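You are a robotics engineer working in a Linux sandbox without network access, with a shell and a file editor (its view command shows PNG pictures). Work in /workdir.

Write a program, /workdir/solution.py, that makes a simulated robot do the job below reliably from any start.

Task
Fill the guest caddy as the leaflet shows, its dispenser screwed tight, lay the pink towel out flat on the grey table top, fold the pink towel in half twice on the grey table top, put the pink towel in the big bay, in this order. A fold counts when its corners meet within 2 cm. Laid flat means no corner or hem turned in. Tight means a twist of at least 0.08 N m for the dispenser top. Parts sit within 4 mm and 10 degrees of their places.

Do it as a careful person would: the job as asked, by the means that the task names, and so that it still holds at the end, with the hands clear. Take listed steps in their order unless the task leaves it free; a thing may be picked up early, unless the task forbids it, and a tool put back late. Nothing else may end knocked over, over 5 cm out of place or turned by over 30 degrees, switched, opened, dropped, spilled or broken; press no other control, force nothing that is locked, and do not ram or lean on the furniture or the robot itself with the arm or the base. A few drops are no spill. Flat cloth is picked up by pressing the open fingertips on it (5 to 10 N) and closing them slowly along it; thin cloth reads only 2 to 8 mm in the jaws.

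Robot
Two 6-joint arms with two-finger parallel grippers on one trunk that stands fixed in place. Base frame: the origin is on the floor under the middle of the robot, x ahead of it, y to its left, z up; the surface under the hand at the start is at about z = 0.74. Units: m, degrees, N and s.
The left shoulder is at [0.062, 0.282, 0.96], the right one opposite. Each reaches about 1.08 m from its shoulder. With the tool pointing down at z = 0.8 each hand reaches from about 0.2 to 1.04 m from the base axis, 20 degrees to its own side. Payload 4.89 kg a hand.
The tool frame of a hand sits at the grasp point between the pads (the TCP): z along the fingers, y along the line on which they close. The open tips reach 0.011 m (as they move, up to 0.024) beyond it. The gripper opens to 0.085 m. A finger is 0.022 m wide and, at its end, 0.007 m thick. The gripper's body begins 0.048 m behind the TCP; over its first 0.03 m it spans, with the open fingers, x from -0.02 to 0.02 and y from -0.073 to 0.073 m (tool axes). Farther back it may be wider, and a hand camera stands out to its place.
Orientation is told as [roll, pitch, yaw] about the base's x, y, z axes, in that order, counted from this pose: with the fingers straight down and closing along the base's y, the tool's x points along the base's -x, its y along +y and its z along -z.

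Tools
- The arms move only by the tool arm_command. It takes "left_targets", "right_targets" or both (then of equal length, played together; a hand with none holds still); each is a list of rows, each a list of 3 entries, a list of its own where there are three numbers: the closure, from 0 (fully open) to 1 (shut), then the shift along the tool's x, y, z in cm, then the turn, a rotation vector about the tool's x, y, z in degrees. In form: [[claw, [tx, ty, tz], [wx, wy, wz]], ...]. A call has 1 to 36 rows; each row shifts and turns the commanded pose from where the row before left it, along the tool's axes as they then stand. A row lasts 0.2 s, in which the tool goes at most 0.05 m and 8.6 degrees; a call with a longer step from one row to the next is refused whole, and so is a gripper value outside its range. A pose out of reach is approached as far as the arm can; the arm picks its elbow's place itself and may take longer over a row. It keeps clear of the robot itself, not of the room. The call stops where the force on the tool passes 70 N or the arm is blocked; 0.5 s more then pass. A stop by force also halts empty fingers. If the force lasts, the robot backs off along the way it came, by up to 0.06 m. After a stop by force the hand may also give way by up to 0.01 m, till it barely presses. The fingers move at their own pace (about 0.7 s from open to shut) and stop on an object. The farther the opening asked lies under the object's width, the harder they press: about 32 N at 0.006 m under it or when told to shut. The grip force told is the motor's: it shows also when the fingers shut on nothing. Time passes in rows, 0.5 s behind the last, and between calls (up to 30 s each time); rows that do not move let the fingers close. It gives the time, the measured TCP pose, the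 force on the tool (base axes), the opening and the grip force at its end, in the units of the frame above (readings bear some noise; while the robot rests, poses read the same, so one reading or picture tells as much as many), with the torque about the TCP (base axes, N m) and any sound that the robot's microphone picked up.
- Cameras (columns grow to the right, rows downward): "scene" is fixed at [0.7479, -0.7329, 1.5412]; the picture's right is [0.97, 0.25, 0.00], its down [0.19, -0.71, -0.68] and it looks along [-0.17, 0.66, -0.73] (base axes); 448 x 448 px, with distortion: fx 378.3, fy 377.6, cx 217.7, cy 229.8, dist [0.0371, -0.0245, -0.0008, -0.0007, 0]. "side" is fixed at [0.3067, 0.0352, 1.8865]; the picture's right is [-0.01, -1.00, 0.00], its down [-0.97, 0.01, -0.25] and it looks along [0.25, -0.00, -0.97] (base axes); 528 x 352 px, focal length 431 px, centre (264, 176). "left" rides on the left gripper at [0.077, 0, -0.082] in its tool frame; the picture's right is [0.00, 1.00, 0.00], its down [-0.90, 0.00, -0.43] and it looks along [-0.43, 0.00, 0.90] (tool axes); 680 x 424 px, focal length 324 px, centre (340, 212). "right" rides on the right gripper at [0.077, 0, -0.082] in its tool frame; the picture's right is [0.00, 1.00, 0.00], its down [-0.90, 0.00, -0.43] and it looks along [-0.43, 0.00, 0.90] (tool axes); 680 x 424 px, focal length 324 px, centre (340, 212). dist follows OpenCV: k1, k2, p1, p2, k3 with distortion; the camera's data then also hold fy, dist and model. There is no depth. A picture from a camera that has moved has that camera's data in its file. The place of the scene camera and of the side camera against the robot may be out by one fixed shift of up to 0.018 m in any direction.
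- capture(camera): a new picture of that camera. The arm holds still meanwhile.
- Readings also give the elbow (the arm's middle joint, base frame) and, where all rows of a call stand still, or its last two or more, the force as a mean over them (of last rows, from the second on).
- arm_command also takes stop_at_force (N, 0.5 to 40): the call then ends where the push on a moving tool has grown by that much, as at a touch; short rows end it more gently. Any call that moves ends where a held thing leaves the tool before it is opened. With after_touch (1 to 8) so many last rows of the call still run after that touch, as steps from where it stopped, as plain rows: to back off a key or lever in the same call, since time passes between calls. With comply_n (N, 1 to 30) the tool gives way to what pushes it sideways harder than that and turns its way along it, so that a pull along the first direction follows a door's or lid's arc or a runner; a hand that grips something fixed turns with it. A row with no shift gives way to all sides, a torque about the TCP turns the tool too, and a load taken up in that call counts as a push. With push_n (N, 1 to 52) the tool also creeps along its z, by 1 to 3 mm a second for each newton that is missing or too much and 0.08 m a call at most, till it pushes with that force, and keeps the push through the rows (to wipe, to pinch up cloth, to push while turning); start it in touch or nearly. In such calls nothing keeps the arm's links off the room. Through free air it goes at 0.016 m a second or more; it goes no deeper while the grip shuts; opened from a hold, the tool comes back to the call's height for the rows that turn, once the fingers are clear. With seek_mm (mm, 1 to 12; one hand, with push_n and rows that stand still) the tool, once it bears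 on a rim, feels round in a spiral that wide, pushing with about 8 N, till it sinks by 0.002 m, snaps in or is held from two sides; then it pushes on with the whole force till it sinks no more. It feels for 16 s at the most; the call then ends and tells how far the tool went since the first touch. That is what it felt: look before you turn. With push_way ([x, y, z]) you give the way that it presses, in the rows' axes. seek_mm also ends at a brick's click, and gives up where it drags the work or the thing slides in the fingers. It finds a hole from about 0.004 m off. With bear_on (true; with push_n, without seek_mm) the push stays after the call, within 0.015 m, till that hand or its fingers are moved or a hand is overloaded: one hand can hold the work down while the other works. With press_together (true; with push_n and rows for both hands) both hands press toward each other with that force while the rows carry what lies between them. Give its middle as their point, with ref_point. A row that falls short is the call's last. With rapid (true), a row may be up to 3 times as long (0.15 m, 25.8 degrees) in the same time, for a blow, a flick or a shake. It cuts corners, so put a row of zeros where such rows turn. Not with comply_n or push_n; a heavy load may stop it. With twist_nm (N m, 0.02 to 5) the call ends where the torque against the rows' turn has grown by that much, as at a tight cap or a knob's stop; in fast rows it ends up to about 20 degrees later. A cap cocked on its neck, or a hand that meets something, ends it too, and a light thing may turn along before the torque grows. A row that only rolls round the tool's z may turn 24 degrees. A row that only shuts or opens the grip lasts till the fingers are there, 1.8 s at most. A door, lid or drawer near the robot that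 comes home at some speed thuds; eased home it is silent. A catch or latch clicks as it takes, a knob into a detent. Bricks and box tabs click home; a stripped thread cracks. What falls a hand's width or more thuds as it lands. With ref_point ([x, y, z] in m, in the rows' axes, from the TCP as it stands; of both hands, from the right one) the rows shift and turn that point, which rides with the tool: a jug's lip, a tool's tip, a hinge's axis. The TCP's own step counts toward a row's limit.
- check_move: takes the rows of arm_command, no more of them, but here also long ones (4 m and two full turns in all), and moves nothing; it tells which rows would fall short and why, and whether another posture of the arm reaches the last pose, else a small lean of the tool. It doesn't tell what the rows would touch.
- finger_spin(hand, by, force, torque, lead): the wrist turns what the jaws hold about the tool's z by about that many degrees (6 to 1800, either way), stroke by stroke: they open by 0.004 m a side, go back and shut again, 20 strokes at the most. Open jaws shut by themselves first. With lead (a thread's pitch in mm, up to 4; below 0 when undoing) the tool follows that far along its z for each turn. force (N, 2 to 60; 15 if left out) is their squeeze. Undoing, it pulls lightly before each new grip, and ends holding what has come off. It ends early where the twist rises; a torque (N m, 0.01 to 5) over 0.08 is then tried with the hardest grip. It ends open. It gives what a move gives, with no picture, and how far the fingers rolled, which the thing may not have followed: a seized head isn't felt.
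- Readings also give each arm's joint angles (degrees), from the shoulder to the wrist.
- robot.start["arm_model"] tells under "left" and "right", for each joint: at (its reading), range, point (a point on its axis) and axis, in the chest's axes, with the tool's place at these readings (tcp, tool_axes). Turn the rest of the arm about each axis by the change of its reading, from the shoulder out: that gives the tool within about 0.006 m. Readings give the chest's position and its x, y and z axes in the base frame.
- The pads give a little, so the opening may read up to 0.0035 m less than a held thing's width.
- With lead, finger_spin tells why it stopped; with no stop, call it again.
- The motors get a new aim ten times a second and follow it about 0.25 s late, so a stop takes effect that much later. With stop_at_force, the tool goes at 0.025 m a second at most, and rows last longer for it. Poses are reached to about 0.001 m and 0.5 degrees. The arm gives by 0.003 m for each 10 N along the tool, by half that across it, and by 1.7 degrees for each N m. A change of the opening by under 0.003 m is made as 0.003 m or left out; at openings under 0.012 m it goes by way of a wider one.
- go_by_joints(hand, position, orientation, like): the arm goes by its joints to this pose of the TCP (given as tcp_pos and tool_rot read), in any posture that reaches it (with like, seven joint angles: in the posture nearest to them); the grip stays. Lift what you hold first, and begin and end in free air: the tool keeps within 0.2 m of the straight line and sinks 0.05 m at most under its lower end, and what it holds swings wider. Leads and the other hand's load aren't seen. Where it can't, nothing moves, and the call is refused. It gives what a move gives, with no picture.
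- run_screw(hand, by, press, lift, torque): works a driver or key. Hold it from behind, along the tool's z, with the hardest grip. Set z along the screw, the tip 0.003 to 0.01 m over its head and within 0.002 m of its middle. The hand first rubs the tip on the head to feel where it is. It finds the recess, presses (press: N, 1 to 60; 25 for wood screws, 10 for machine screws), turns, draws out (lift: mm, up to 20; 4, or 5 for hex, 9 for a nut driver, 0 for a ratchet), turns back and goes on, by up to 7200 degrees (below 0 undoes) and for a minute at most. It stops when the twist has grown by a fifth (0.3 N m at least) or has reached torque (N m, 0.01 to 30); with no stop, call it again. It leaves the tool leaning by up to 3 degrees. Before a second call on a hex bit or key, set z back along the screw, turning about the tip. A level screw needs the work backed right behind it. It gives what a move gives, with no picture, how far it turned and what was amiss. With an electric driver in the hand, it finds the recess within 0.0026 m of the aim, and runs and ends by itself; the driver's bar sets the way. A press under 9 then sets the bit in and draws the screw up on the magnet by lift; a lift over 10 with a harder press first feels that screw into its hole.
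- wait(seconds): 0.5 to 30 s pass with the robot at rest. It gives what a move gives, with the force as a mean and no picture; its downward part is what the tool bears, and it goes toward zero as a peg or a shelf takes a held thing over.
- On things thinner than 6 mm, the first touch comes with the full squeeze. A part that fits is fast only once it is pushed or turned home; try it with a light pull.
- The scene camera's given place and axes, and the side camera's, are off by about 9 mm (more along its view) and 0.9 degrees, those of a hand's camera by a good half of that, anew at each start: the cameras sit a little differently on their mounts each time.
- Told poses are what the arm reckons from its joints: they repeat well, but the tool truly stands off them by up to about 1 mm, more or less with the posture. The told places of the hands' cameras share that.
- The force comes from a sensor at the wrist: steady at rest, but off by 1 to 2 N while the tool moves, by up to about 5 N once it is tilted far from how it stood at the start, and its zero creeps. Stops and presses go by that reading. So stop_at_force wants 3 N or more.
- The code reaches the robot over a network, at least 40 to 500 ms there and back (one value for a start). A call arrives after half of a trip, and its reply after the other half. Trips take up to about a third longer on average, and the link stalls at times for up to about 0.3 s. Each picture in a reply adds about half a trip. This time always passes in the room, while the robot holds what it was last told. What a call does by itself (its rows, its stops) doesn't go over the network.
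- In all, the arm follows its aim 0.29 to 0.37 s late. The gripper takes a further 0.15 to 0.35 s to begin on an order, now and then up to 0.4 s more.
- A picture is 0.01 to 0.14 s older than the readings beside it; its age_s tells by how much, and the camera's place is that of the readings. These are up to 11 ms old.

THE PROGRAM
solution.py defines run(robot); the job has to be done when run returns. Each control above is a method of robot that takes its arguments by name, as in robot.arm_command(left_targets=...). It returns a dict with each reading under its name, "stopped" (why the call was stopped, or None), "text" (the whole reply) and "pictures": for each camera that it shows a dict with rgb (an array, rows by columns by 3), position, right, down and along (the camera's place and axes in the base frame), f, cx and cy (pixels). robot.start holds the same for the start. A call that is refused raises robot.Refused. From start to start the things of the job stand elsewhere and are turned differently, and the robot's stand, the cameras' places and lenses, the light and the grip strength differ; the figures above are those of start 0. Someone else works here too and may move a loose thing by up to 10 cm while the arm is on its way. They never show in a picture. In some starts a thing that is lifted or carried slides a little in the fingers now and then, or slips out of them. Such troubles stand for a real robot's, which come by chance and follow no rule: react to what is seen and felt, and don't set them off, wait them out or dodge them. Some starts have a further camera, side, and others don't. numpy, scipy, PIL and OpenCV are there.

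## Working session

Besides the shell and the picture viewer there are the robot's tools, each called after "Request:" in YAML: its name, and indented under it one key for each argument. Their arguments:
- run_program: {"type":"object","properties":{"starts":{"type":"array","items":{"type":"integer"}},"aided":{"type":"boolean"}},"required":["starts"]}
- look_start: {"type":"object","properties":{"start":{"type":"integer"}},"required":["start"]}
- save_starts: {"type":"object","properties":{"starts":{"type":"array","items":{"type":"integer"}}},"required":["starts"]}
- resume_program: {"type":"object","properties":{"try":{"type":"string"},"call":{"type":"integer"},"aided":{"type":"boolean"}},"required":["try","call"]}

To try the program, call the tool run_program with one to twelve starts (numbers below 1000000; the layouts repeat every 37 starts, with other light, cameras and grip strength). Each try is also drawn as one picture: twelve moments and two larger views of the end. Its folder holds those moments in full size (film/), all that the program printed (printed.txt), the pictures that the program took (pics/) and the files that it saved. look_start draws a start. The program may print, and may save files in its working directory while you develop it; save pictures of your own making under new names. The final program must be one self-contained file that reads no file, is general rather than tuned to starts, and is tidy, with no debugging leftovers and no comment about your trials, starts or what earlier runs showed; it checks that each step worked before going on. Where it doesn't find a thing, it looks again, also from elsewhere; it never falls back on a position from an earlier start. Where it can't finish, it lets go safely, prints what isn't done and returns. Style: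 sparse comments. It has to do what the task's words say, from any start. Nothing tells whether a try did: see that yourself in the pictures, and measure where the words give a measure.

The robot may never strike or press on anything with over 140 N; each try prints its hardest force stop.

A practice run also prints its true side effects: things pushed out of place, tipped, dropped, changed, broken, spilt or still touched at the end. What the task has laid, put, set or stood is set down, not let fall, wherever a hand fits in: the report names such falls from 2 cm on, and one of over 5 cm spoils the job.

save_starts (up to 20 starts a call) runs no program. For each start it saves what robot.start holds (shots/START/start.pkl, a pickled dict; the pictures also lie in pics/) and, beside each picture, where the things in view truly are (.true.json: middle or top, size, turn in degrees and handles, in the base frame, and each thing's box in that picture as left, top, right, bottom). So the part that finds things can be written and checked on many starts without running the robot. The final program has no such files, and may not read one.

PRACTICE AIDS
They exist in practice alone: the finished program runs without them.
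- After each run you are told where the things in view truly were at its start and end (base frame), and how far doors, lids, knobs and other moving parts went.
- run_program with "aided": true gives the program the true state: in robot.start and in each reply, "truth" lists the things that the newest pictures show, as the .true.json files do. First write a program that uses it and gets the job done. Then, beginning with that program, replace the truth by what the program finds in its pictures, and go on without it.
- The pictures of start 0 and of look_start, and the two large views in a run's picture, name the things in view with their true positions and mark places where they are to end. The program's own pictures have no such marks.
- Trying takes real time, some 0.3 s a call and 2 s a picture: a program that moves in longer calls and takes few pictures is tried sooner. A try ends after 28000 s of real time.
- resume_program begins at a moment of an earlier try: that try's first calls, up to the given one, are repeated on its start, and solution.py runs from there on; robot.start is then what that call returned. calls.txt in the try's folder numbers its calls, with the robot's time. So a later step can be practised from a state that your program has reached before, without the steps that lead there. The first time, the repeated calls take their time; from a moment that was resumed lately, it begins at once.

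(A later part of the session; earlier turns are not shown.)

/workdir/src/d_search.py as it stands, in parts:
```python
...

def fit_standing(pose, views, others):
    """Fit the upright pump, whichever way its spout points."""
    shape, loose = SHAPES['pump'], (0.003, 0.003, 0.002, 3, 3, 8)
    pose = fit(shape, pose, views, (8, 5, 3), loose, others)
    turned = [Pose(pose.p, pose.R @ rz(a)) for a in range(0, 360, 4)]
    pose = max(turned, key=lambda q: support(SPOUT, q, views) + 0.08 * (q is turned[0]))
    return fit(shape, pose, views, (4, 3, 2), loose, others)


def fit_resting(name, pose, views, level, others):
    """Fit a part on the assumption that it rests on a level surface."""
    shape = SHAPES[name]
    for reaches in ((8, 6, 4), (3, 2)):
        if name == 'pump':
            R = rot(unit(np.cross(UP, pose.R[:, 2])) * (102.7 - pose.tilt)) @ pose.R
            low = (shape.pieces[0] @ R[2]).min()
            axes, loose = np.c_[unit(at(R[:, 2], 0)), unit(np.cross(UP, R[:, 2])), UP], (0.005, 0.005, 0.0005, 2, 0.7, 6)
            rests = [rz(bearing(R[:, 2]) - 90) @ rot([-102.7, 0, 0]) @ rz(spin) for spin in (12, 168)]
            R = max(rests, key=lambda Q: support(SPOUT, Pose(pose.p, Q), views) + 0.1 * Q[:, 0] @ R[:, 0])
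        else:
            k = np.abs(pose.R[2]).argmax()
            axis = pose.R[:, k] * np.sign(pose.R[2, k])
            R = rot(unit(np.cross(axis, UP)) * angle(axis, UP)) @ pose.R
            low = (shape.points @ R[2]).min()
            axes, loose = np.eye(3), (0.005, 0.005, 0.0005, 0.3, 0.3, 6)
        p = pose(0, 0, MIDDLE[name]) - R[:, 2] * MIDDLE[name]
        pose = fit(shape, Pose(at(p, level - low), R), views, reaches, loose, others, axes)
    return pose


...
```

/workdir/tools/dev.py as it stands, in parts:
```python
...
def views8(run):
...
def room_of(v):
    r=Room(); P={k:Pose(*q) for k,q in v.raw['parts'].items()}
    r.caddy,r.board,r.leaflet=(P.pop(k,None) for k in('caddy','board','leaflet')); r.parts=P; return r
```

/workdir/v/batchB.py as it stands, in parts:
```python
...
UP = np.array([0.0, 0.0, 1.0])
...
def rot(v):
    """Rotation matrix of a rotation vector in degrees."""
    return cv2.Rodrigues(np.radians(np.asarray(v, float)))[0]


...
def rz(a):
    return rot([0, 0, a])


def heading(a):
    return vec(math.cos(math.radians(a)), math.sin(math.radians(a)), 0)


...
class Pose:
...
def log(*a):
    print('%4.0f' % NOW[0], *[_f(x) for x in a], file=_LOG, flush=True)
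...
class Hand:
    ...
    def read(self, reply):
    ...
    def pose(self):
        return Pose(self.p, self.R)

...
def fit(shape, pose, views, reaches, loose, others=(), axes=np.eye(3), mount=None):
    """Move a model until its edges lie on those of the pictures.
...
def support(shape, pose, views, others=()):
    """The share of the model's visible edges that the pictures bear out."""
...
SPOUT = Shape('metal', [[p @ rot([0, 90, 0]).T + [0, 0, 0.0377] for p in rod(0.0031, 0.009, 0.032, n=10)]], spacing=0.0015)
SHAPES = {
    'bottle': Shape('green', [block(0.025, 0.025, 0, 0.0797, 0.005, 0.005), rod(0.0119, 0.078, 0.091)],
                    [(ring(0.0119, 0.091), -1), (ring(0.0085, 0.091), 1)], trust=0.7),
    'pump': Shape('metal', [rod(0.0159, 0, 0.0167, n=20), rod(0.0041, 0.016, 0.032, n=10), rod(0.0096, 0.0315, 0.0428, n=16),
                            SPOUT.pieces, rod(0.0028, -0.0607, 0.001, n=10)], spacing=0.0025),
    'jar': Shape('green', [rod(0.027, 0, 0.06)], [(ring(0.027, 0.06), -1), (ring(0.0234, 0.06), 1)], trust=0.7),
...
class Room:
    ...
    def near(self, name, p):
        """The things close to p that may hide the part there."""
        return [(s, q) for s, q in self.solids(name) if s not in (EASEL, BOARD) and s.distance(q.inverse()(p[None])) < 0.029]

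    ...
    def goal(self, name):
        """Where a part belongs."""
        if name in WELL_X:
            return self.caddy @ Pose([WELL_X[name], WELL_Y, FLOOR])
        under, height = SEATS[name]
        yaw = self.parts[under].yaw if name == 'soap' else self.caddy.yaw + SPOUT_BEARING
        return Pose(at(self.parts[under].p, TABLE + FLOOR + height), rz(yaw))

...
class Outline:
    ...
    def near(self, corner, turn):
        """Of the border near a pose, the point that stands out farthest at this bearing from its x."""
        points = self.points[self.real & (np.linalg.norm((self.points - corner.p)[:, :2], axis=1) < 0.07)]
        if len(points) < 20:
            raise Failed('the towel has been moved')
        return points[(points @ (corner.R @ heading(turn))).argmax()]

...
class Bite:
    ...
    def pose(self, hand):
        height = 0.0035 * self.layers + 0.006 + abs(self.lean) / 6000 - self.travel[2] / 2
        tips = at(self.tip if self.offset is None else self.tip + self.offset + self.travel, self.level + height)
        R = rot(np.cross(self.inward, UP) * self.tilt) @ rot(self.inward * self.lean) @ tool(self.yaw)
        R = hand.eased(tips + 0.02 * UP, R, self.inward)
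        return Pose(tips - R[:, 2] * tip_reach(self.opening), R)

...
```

```bash
cd /workdir && python - <<'E'
import re
p='src/d_search.py'; s=open(p).read()
old=s[s.index('def fit_standing'):s.index('def fit_resting')]
new='''def fit_standing(pose, views, others):
    """Fit the pump on its bottle, whichever way its spout points; it may be cocked."""
    shape, loose, fits = SHAPES['pump'], (0.003, 0.003, 0.002, 3, 3, 8), []
    for start in [pose] + [Pose(pose.p + 0.003 * UP, rot(10 * heading(a)) @ rz(pose.yaw)) for a in range(0, 360, 45)]:
        rough = fit(shape, start, views, (8, 5, 3), loose, others)
        turned = [Pose(rough.p, rough.R @ rz(a)) for a in range(0, 360, 4)]
        rough = max(turned, key=lambda q: support(SPOUT, q, views) + 0.08 * (q is turned[0]))
        fine = fit(shape, rough, views, (4, 3, 2), loose, others)
        fits.append((support(shape, fine, views, others), fine))
        if fits[0][0] > 0.4:
            break
    return max(fits, key=lambda f: f[0])[1]


'''
open(p,'w').write(s.replace(old,new))
E
cat > tools/t13.py <<'E'
exec(open('/workdir/tools/dev.py').read())
np.set_printoptions(suppress=True,precision=1,linewidth=170)
VV=views8('037_start15'); VV={v.tag:v for v in VV}
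sh=SHAPES['pump']
for tags in ([25],[26,27],[25,26,27],[28],[31]):
    vs=[VV[k] for k in tags]; room=room_of(VV[25]); old=room.goal('pump'); others=room.near('pump',old(0,0,0.012)); t=vs[0].raw['truth']['dispenser top']
    t0=time.time(); q=fit_standing(old,vs,others)
    print(tags,'%.2f'%support(sh,q,vs,others),(q((sh.low+sh.high)/2)-t['centre'])*1000,q.tilt,t['tilt'],q.yaw,(q.p-old.p)*1000,time.time()-t0)
E
python tools/t13.py
```

```text
[25] 0.62 [ 0.6 -0.7 -1.2] 11.406760382060696 10 176.6707735563521 [1.5 2.7 4. ] 0.8653218746185303
[26, 27] 0.58 [-1.1 -0.4  0. ] 9.109691132683679 10 175.53292474943717 [0.1 2.6 5.1] 1.5740642547607422
[25, 26, 27] 0.58 [-0.5 -0.7  0.7] 10.714119833657124 10 176.09300210675863 [0.5 2.6 5.8] 2.236804962158203
[28] 0.49 [ 1.6 -0.3 -1.8] 9.854534938310191 10 179.8667628617414 [2.2 3.2 3.6] 0.7648947238922119
[31] 0.43 [ 0.3 -0.4 -1.5] 10.061995012560772 11 -178.82721945531824 [1.2 3.4 3.7] 0.7923190593719482
```

```bash
cd /workdir && cat src/a_base.py | head -60 && cat src/b_arm.py | sed -n 95,186p
```

```text
import contextlib
import functools
import itertools
import math

import cv2
import numpy as np
from scipy.ndimage import gaussian_filter1d, median_filter, minimum_filter1d
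from scipy.spatial import ConvexHull

DOWN = np.diag([-1.0, 1.0, -1.0])
UP = np.array([0.0, 0.0, 1.0])
TABLE = 0.74


def vec(*a):
    return np.array(a, float)


def unit(v):
    v = np.asarray(v, float)
    return v / (np.linalg.norm(v) + 1e-12)


def norm(v):
    return float(np.linalg.norm(v))


def rot(v):
    """Rotation matrix of a rotation vector in degrees."""
    return cv2.Rodrigues(np.radians(np.asarray(v, float)))[0]


def rotvec(R):
    return np.degrees(cv2.Rodrigues(R)[0].ravel())


def rz(a):
    return rot([0, 0, a])


def heading(a):
    return vec(math.cos(math.radians(a)), math.sin(math.radians(a)), 0)


def bearing(v):
    return math.degrees(math.atan2(v[1], v[0]))


def wrap(a, period=360.0):
    return (a + period / 2) % period - period / 2


def at(p, z):
    return vec(p[0], p[1], z)


def tool(yaw=0.0, pitch=0.0, roll=0.0):
    """Tool axes: fingers down, then rolled, pitched and turned about the base axes."""
    return rz(yaw) @ rot([0, pitch, 0]) @ rot([roll, 0, 0]) @ DOWN
                                             (0.075, 0, -0.087, 0.035), (0, 0, -0.01, 0.035))]
        solved = self.solve(pose)
        if solved:
            base, shoulder, elbow, first, second = solved[1][:5]
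            balls += [(*p, 0.06) for p in (second, first, 0.75 * first + 0.25 * elbow, 0.5 * (first + elbow))]
            balls += [(*(shoulder + t * (elbow - base)), 0.04) for t in np.linspace(0, 1, 8)]
        return np.array(balls)

    def eased(self, p, R, axis=None):
        """These tool axes, leaned as little as the arm needs to reach p."""
        if axis is None:
            axis = unit(np.cross(UP, p - self.points[0]))
        for lean in (0, 12, -12, 24, -24, 36, -36, 48, -48):
            if self.reaches(Pose(p, rot(axis * lean) @ R)):
                return rot(axis * lean) @ R
        raise Failed('a pose is out of reach')

    def sweep(self, start, goal, shares):
        """Poses between two others, turning the way round that the wrist allows."""
        yaws = [wrap(yaw_of(q.R) - self.swing(q.p)) + self.swing(q.p) for q in (start, goal)]
        ends = [rz(-y) @ q.R for y, q in zip(yaws, (start, goal))]
        spin = rotvec(ends[1] @ ends[0].T)
        return [Pose(start.p + t * (goal.p - start.p), rz(yaws[0] + t * (yaws[1] - yaws[0])) @ rot(t * spin) @ ends[0]) for t in shares]


class Body:
    """Both arms: turns lists of way points (position, axes, claw) into rows."""

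    def __init__(self, robot):
        self.robot = robot
        self.left, self.right = Hand('left', robot.start), Hand('right', robot.start)
        self.reply = robot.start

    def call(self, name, **args):
        try:
            self.reply = getattr(self.robot, name)(**args)
        except self.robot.Refused as refusal:
            raise Failed(f'the robot refused ({refusal})') from None
        self.left.read(self.reply)
        self.right.read(self.reply)
        return self.reply

    def apart(self, poses):
        """The free distance between the arms; a hand without a pose stands where it is."""
        return distance(*(h.balls(poses.get(h, h.pose)) for h in (self.left, self.right)))

    def rows(self, paths, step, turn):
        state = {h: (h.p, h.R, h.claw) for h in paths}
        rows = {h: [] for h in paths}
        for k in range(len(next(iter(paths.values())))):
            legs, n = {}, 1
            for h, path in paths.items():
                p, R, claw = state[h]
                goal = tuple(path[k]) + (None,) * (3 - len(path[k]))
                state[h] = tuple(old if new is None else new for old, new in zip(state[h], goal))
                legs[h] = (state[h][0] - p, R, rotvec(R.T @ state[h][1]))
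                n = max(n, math.ceil(norm(legs[h][0]) / step), math.ceil(norm(legs[h][2]) / turn))
            for h, (shift, R, spin) in legs.items():
                for _ in range(n):
                    rows[h].append([float(state[h][2]), (R.T @ shift * 100 / n).tolist(), (spin / n).tolist()])
                    R = R @ rot(spin / n)
        return rows

    def play(self, paths, step=0.048, turn=8.4, **options):
        """Run way points for one or both hands; returns why it stopped, or None."""
        rows = self.rows(paths, step, turn)
        poses = {h: h.pose for h in paths}
        least = min(0.008, self.apart(poses) - 0.012)
        for k, row in enumerate(zip(*rows.values())):
            poses = {h: q @ Pose(vec(*r[1]) / 100, rot(r[2])) for (h, q), r in zip(poses.items(), row)}
            if (len(rows[next(iter(rows))]) - k) % 2 and self.apart(poses) < least:
                raise Failed('the arms would meet')
        for k in range(0, len(next(iter(rows.values()))), 36):
            part = {h.side + '_targets': r[k:k + 36] for h, r in rows.items()}
            reply = self.call('arm_command', **part, **options)
            for h, r in rows.items():
                h.claw = r[k:k + 36][-1][0]
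            if reply['stopped']:
                return reply['stopped']
        if not options and any(norm(h.p - q.p) > 0.03 for h, q in poses.items()):
            log('SHORT', [(h.p - q.p).round(3) for h, q in poses.items()], reply['text'][:900])  #D
            return FELL_SHORT
        return None

    def go(self, hand, *path, **options):
        return self.play({hand: path}, **options)

    def roll(self, hand, by, rate, **options):
        """Turn the wrist clockwise, by at most this rate in a row; returns why it stopped, or None."""
        n = math.ceil(abs(by) / rate)
        rows = [[hand.claw, [0, 0, 0], [0, 0, by / n]]] * n
        return self.call('arm_command', **{hand.side + '_targets': rows}, **options)['stopped']
```

```bash
cd /workdir && python tools/tq5.py 037 034 2>/dev/null | cut -c1-190 | tail -50
```

```text
037 15   614  o51 top  -0.7 bot  -1.9 in  30  22 len 279 276 gap  8.7 [8.4] -91/-0/t   hang  -3   2 -15 res -18   4  -6 sum -28 max 25
034 1   1001  o52 top  -0.5 bot   0.1 in  31  24 len 279 277 gap 10.4 [10.0] -91/-0/t   hang  -8   0 -17 res -23   7  -1 sum -31 max 31
037 28   597  o51 top  -0.4 bot  -0.2 in  30  26 len 278 278 gap 10.4 [9.5] -91/-0/t   hang  -9  -2 -19 res -31   5  -2 sum -38 max 36
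037 9    599  o51 top   0.0 bot   2.0 in  31  27 len 275 276 gap  9.5 [8.8] -91/-0/t   hang  -8   2 -14 res -22   5  -5 sum -32 max 27
034 34   798* o52 top   0.1 bot   2.6 in  35  33 len 256 271 gap 12.0 [10.7] -89/-12/   hang  -5  -2 -40 res -20   5 -24 sum -49 max 31
037 28   862  o51 top   0.2 bot   4.6 in  29  26 len 278 276 gap 10.4 [8.8] -92/-0/t   hang  -6 -19 -23 res -18 -10  -5 sum -13 max 19
034 34   763  o52 top   0.3 bot   6.6 in  35  36 len 278 277 gap  4.4 [4.4] -90/-12/   thin
037 30   578  o51 top   0.3 bot  -2.6 in  30  24 len 278 278 gap  8.4 [7.7] -91/-0/t   hang  -3   3 -14 res -18   6  -5 sum -29 max 25
034 1    632  o52 top   0.7 bot   2.6 in  30  26 len 278 277 gap  6.8 [4.8] -91/-0/t   thin
037 20  1076* o51 top   0.7 bot   2.1 in  31  22 len 271 273 gap  9.4 [9.4] -89/-0/t   hang  -5  -8 -23 res -16   4 -12 sum -32 max 21
037 5   1241  o51 top   1.2 bot   7.7 in  32  27 len 276 277 gap  6.5 [4.7] -91/-0/t   thin
034 17  1217  o52 top   1.4 bot   2.4 in  30  26 len 277 279 gap  9.7 [9.2] -92/-0/t   hang  -4  -2 -22 res -20   6  -6 sum -32 max 26
037 5    882  o51 top   1.4 bot  -2.0 in  31  26 len 276 279 gap  9.6 [9.1] -91/-0/t   hang  -3  -4 -23 res -19   5 -10 sum -34 max 25
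034 6    622  o52 top   1.4 bot   3.5 in  30  25 len 277 276 gap 10.0 [9.2] -91/-0/t   hang  -5  -2 -21 res -17   5  -9 sum -31 max 22
037 5    565  o51 top   1.5 bot   3.0 in  29  28 len 279 277 gap  7.5 [6.8] -90/-0/t   thin
037 5    607* o51 top   1.5 bot   3.5 in  29  28 len 266 269 gap 13.3 [9.6] -88/-0/t   hang  -1   1 -18 res -18   4 -11 sum -33 max 22
034 13   590  o52 top   1.7 bot   0.7 in  32  23 len 279 276 gap  9.2 [8.7] -90/-0/t   hang  -3  -1 -19 res -16   5  -5 sum -26 max 26
034 6   1133  o52 top   1.8 bot   4.9 in  32  28 len 276 277 gap 10.8 [9.2] -91/-12/   hang  -1  -3 -34 res -11   4 -23 sum -38 max 31
037 13   794  o51 top   1.9 bot  -4.1 in  27  28 len 277 278 gap  8.0 [6.4] -87/-0/t   thin
037 20  1041  o51 top   2.0 bot   4.4 in  30  20 len 277 277 gap  6.2 [5.9] -89/-0/t   thin
037 14   987  o51 top   2.1 bot   5.4 in  27  23 len 278 279 gap  4.8 [4.8] -91/-0/t   thin
037 14   658  o51 top   2.2 bot   1.6 in  32  26 len 278 279 gap  9.9 [9.7] -91/-0/t   hang  -4   1 -18 res -20   6  -2 sum -28 max 26
037 14  1026* o51 top   2.3 bot   1.6 in  26  22 len 265 274 gap  9.2 [8.8] -90/-0/t   hang  -4   1 -36 res -24   4 -19 sum -47 max 28
034 1    677* o52 top   2.4 bot   3.1 in  32  28 len 266 271 gap 11.6 [10.0] -90/-0/t   hang  -5  -4 -27 res  -9   6 -14 sum -29 max 21
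037 30  1114  o51 top   2.4 bot  -1.7 in  26  20 len 279 278 gap  7.9 [7.7] -89/-0/t   hang -21   5 -34 res -100   6 -70 sum -176 max 137
037 15   947  o51 top   2.4 bot   1.2 in  26  22 len 275 278 gap  9.9 [8.7] -90/-0/t   hang  -4   0 -23 res -17   5  -8 sum -30 max 22
034 27  1211  o52 top   3.4 bot   3.8 in  28  25 len 276 280 gap  9.9 [9.3] -90/-0/t   thin
034 6    946  o52 top   3.8 bot   3.5 in  33  26 len 277 278 gap  9.6 [9.2] -90/-12/   hang  -4  -1 -35 res -13   7 -23 sum -43 max 32
034 12   702  o52 top   4.1 bot  -2.5 in  33  34 len 279 277 gap  9.6 [9.0] -88/-12/   hang  -4  -4 -41 res -21   7 -23 sum -51 max 32
034 2    847  o52 top   4.4 bot   9.0 in  29  29 len 274 276 gap  7.7 [7.7] -89/-0/t   hang -21 -33 -51 res -37 -33 -43 sum -47 max 44
034 2    557  o52 top   4.6 bot   5.8 in  31  26 len 278 278 gap  9.9 [8.8] -89/-12/   hang  -3  -5 -24 res -13   4 -11 sum -28 max 18
034 3    786  o52 top   4.7 bot  -1.7 in  32  30 len 277 277 gap  9.7 [8.7] -90/-12/   hang  -4  -1 -28 res -17   3 -18 sum -38 max 23
034 2   1158  o52 top   5.0 bot   0.2 in  30  28 len 277 279 gap  7.9 [7.3] -88/-0/t   hang  -2  -1 -34 res -14   5 -24 sum -43 max 32
037 24   610  o51 top   5.1 bot   2.8 in  24  31 len 278 279 gap 12.8 [9.5] -90/-0/t   hang  -6  -6 -28 res -21   4 -16 sum -41 max 25
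037 13   556  o51 top   6.8 bot  -7.6 in  39  38 len 280 274 gap  8.7 [8.5] -91/-0/t   hang  -5  -1 -38 res -15   5 -23 sum -43 max 33
037 13   826* o51 top  10.1 bot  -1.4 in  33  33 len 258 272 gap  7.1 [6.9] -87/-0/t   hang   4   0 -38 res -11   8 -38 sum -57 max 48
034 3    977  o60 top  -0.6 bot   7.8 in  33  37 len 279 278 gap  9.1 [8.0] -93/-12/   hang -20  -6 -23 res -31   1 -10 sum -42 max 33
034 27   726  o60 top   1.5 bot   7.8 in  36  34 len 277 277 gap  8.4 [7.7] -93/-12/   hang -33 -38 -55 res -50 -31 -44 sum -63 max 52
034 12   897  o60 top   1.7 bot   8.4 in  34  36 len 278 276 gap 14.4 [9.9] -91/-12/   hang -18 -18 -37 res -26  -7 -15 sum -34 max 28
034 27   946  o60 top   1.9 bot   5.4 in  32  28 len 277 278 gap  7.1 [5.9] -91/-0/t   thin
034 27   984* o60 top   2.1 bot   5.0 in  32  28 len 269 273 gap  9.9 [9.3] -92/-0/t   hang  -1  -2 -39 res -15   6 -24 sum -45 max 34
034 33   579  o60 top   2.8 bot   7.9 in  34  32 len 277 279 gap 10.3 [8.9] -92/-12/   hang -24 -33 -48 res -38 -32 -42 sum -48 max 44
034 33   912  o60 top   2.9 bot   2.6 in  33  28 len 276 279 gap  8.4 [8.4] -89/-12/   hang  -3  -4 -37 res -15   4 -23 sum -42 max 31
034 34   574  o60 top   3.7 bot  -5.1 in  30  29 len 278 274 gap 10.1 [9.7] -88/-12/   hang   0   3 -33 res  -9   7 -25 sum -41 max 34
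034 34   986  o60 top   3.8 bot   3.2 in  28  23 len 277 279 gap 12.4 [11.1] -92/-0/t   hang  -2  -7 -41 res -14   3 -31 sum -48 max 36
034 34  1176  o60 top   3.9 bot   6.1 in  31  26 len 278 278 gap 10.5 [9.7] -92/-12/   hang -22 -40 -67 res -31 -31 -54 sum -54 max 63
034 17   670  o60 top   4.0 bot  10.1 in  32  33 len 278 277 gap  8.8 [8.0] -94/-12/   hang -22 -39 -60 res -47 -33 -49 sum -63 max 57
034 33  1104  o60 top   5.0 bot  12.2 in  32  32 len 276 277 gap 10.3 [9.1] -92/-12/   hang -24 -37 -51 res -31 -30 -37 sum -38 max 38
034 17   922  o60 top   5.1 bot   1.5 in  31  25 len 278 278 gap 10.1 [9.7] -91/-0/t   hang   2   1 -26 res -10   6 -13 sum -29 max 23
034 3   1192  o60 top   7.3 bot  -0.8 in  31  32 len 277 277 gap 10.1 [8.4] -88/-12/   hang  -1   0 -44 res -13   8 -31 sum -52 max 40
```

```bash
cd /workdir && python tools/tq5.py 037 2>/dev/null > /tmp/q5.txt; python - <<'E'
import re,numpy as np
R={}
for l in open('/tmp/q5.txt'):
    m=re.match(r'037 (\d+)\s+(\d+)(\*?)\s+o\d+ top\s+(\S+) bot\s+(\S+) in\s+(\d+)\s+(\d+)',l)
    if not m or m[3]: continue
    a=[x.split() for x in open(f'runs/037_start{m[1]}/log.txt') if 'ATTEMPT' in x and int(x.split()[0])<=int(m[2])][-1]
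    res='thin' if 'thin' in l else l.split('res')[1].split('sum')[0].split()
    R.setdefault(a[4],[]).append((float(m[4]),float(m[5]),a[3],res))
for k,v in R.items():
    print(k,np.mean([x[0] for x in v]),np.median([x[0] for x in v]))
    for x in sorted(v): print('   ',x)
E
```

```text
-1.000 -1.2230769230769227 -1.1
    (-4.0, 5.6, '-0.030', 'thin')
    (-3.8, 1.5, '-0.026', ['-37', '4', '-5'])
    (-2.9, 3.6, '-0.026', ['-48', '-10', '-7'])
    (-1.3, 1.8, '-0.026', ['-24', '13', '-2'])
    (-1.2, -8.1, '-0.030', ['-13', '8', '-3'])
    (-1.1, -0.9, '-0.030', ['-16', '10', '3'])
    (-1.1, 1.4, '-0.030', ['-37', '4', '-13'])
    (-1.1, 1.7, '-0.030', ['-22', '5', '-6'])
    (-0.7, -1.9, '-0.030', ['-18', '4', '-6'])
    (-0.4, -0.2, '-0.030', ['-31', '5', '-2'])
    (0.0, 2.0, '-0.030', ['-22', '5', '-5'])
    (0.3, -2.6, '-0.030', ['-18', '6', '-5'])
    (1.4, -2.0, '-0.030', ['-19', '5', '-10'])
1.000 1.542857142857143 1.95
    (-2.5, 2.7, '-0.026', ['-46', '17', '-41'])
    (-1.9, 6.3, '-0.026', 'thin')
    (-1.8, 6.8, '-0.030', 'thin')
    (0.2, 4.6, '-0.030', ['-18', '-10', '-5'])
    (1.2, 7.7, '-0.030', 'thin')
    (1.5, 3.0, '-0.030', 'thin')
    (1.9, -4.1, '-0.026', 'thin')
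    (2.0, 4.4, '-0.030', 'thin')
    (2.1, 5.4, '-0.026', 'thin')
    (2.2, 1.6, '-0.030', ['-20', '6', '-2'])
    (2.4, -1.7, '-0.026', ['-100', '6', '-70'])
    (2.4, 1.2, '-0.026', ['-17', '5', '-8'])
    (5.1, 2.8, '-0.030', ['-21', '4', '-16'])
    (6.8, -7.6, '-0.030', ['-15', '5', '-23'])
```

```bash
cd /workdir; python - <<'E'
import glob,os,re,time
runs={}
for d in glob.glob('runs/0[23]*_start*'):
    r=d.split('/')[1][:3]
    try:
        T=float(open(d+'/calls.txt').read().strip().split('\n')[-1].split()[1]); n=len(glob.glob(d+'/pics/*.png'))
    except Exception: continue
    fs=[os.path.getmtime(f) for f in glob.glob(d+'/*')]
    runs.setdefault(r,[]).append((T,n,min(fs),max(fs),os.path.getmtime(d+'/calls.txt')))
for r,v in sorted(runs.items()):
    t0=min(x[2] for x in v)
    print(r,len(v),time.strftime('%H:%M',time.gmtime(t0)),' '.join('%d/%d:%d'%(x[0],x[1],(x[4]-t0)) for x in sorted(v)))
E
```

```text
020 12 00:00 236/22:0 242/33:0 258/32:0 263/27:0 294/36:0 298/38:0 300/29:0 301/37:0 317/36:0 353/30:0 374/40:0 376/39:0
021 12 00:00 204/32:0 205/32:0 210/32:0 220/32:0 236/34:0 236/32:0 238/34:0 241/27:0 289/36:0 330/38:0 334/40:0 407/42:0
022 12 00:00 173/22:0 178/22:0 188/22:0 213/26:0 214/28:0 237/32:0 248/33:0 250/32:0 250/29:0 262/30:0 269/32:0 273/30:0
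023 12 00:00 200/22:0 214/25:0 224/27:0 236/27:0 240/28:0 240/28:0 241/27:0 248/29:0 272/28:0 298/31:0 304/31:0 315/33:0
024 12 00:00 170/20:0 192/23:0 233/27:0 237/28:0 255/27:0 261/27:0 263/29:0 269/29:0 274/29:0 299/32:0 312/31:0 334/34:0
025 12 00:00 200/21:0 229/25:0 239/27:0 241/28:0 252/29:0 254/29:0 259/29:0 261/27:0 272/29:0 274/29:0 287/31:0 305/31:0
026 12 00:00 246/26:0 266/27:0 286/33:0 293/34:0 301/34:0 314/34:0 327/35:0 334/33:0 367/38:0 369/38:0 377/37:0 401/39:0
027 12 00:00 214/24:0 260/32:0 267/32:0 273/32:0 294/34:0 304/34:0 310/31:0 320/30:0 333/36:0 338/36:0 340/36:0 348/36:0
028 12 00:00 667/86:0 688/80:0 695/81:0 696/82:0 699/75:0 709/81:0 720/79:0 722/88:0 757/107:0 779/81:0 786/91:0 956/256:0
029 1 00:00 41/4:0
030 1 00:00 42/0:0
031 1 00:00 422/16:0
032 1 00:00 341/12:0
033 1 00:00 374/18:0
034 10 00:00 566/63:0 581/70:0 1158/121:0 1158/112:0 1178/120:0 1180/107:0 1204/123:0 1216/119:0 1228/116:0 1240/123:0
035 1 00:00 21/4:0
036 1 00:00 21/4:0
037 11 00:00 1091/116:0 1113/103:0 1129/107:0 1130/117:0 1145/98:0 1146/119:0 1160/106:0 1177/129:0 1188/141:0 1269/122:0 1430/143:0
```

```bash
cd /workdir && sed -n 1,75p src/g_outline.py
```

```text
LONG, SHORT = 0.412, 0.27
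CLOTH = TABLE + 0.003


def crossing(p, a, q, b):
    return p + a * np.linalg.lstsq(np.c_[a, -b], q - p, rcond=None)[0][0]


class Corner:
    def __init__(self, tip, inward, fault):
        self.tip, self.inward, self.fault = tip, inward, fault


class Outline:
    """The towel's border in one picture, taken to lie on the level z."""

    def __init__(self, view, z, around, radius):
        self.view = view
        places = view.ground(np.dstack(np.meshgrid(*map(np.arange, view.size))), z)
        mask = np.uint8((view.colour('pink') * view.clear > 0.5) & (np.linalg.norm(places[..., :2] - around[:2], axis=2) < radius))
        mask = cv2.morphologyEx(cv2.medianBlur(mask, 3), cv2.MORPH_CLOSE, np.ones((3, 3), np.uint8))
        blobs = [b for b in cv2.findContours(mask, cv2.RETR_EXTERNAL, cv2.CHAIN_APPROX_NONE)[0] if cv2.contourArea(b) > 600]
        if not blobs:
            raise Failed('the towel is not to be seen')
        loop = view.ground(gaussian_filter1d(max(blobs, key=cv2.contourArea)[:, 0].astype(float), 1.2, axis=0, mode='wrap'), z)
        area = np.cross(loop, np.roll(loop, -1, axis=0))[:, 2].sum() / 2
        self.points = resample(loop if area > 0 else loop[::-1], 0.002)[0]
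        self.share, self.middle = abs(area) / (LONG * SHORT), self.points.mean(axis=0)
        self.real = sample(cv2.erode(view.clear, np.ones((7, 7), np.uint8)), view.project(self.points)) > 0.9
        self.whole = self.real.mean() > 0.98
        behind, ahead = (np.roll(self.points, n, axis=0) - self.points for n in (10, -10))
        inner = np.degrees(np.arctan2(np.cross(ahead, behind)[:, 2], (ahead * behind).sum(axis=1))) % 360
        sharpest = (inner < 135) & (inner == minimum_filter1d(inner, 21, mode='wrap'))
        self.corners = [self.corner(k) for k in np.flatnonzero(sharpest & (minimum_filter1d(self.real, 15, mode='wrap') > 0))]

    def corner(self, k):
        """The corner at a border point; its fault tells how unlike a corner of the hem it looks."""
        lines, crooked = [], 0
        for s in (1, -1):
            arm = self.points.take(k + s * np.arange(3, 20), axis=0, mode='wrap')
            middle = arm.mean(axis=0)
            _, sizes, axes = np.linalg.svd(arm - middle)
            lines.append((middle, axes[0] * np.sign(axes[0] @ (arm[-1] - arm[0]))))
            crooked += sizes[1] / 4
        (p, a), (q, b) = lines
        meet = crossing(p, a, q, b)
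        blunt = norm(meet - self.points[k])
        inward = unit(np.cross(UP, a - b) + a + b)
        return Corner(meet if blunt < 0.005 else self.points[k], inward, abs(angle(a, b) - 90) / 20 + blunt / 0.006 + crooked / 0.002)

    def awkwardness(self, corner, way):
        """Low for a clean corner that stands out from the heap, if possible this way."""
        return corner.fault + angle(corner.inward, self.middle - corner.tip) / 45 - (corner.tip - self.middle) @ way / 0.08

    def tip(self, way):
        """The corner that stands out farthest this way."""
        k = np.where(self.real, self.points @ way, -9).argmax()
        near = [c for c in self.corners if norm(c.tip - self.points[k]) < 0.02]
        return min(near, key=lambda c: c.fault) if near else self.corner(k)

    def seam(self, start, way):
        """How clearly an edge runs on over the cloth from a place, about this way."""
        along, across = np.arange(0.012, 0.075, 0.002)[:, None, None], np.arange(-0.012, 0.0121, 0.001)[:, None]
        best = 0
        for turn in range(-14, 15, 2):
            d = rz(turn) @ way
            light = sample(self.view.light, self.view.project(start + along * d + across * np.cross(UP, d)))
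            sharp = light - gaussian_filter1d(light, 3, axis=1)
            best = max(best, np.abs(np.median(sharp, axis=0))[5:-5].max())
        return best

    def near(self, corner, turn):
        """Of the border near a pose, the point that stands out farthest at this bearing from its x."""
```

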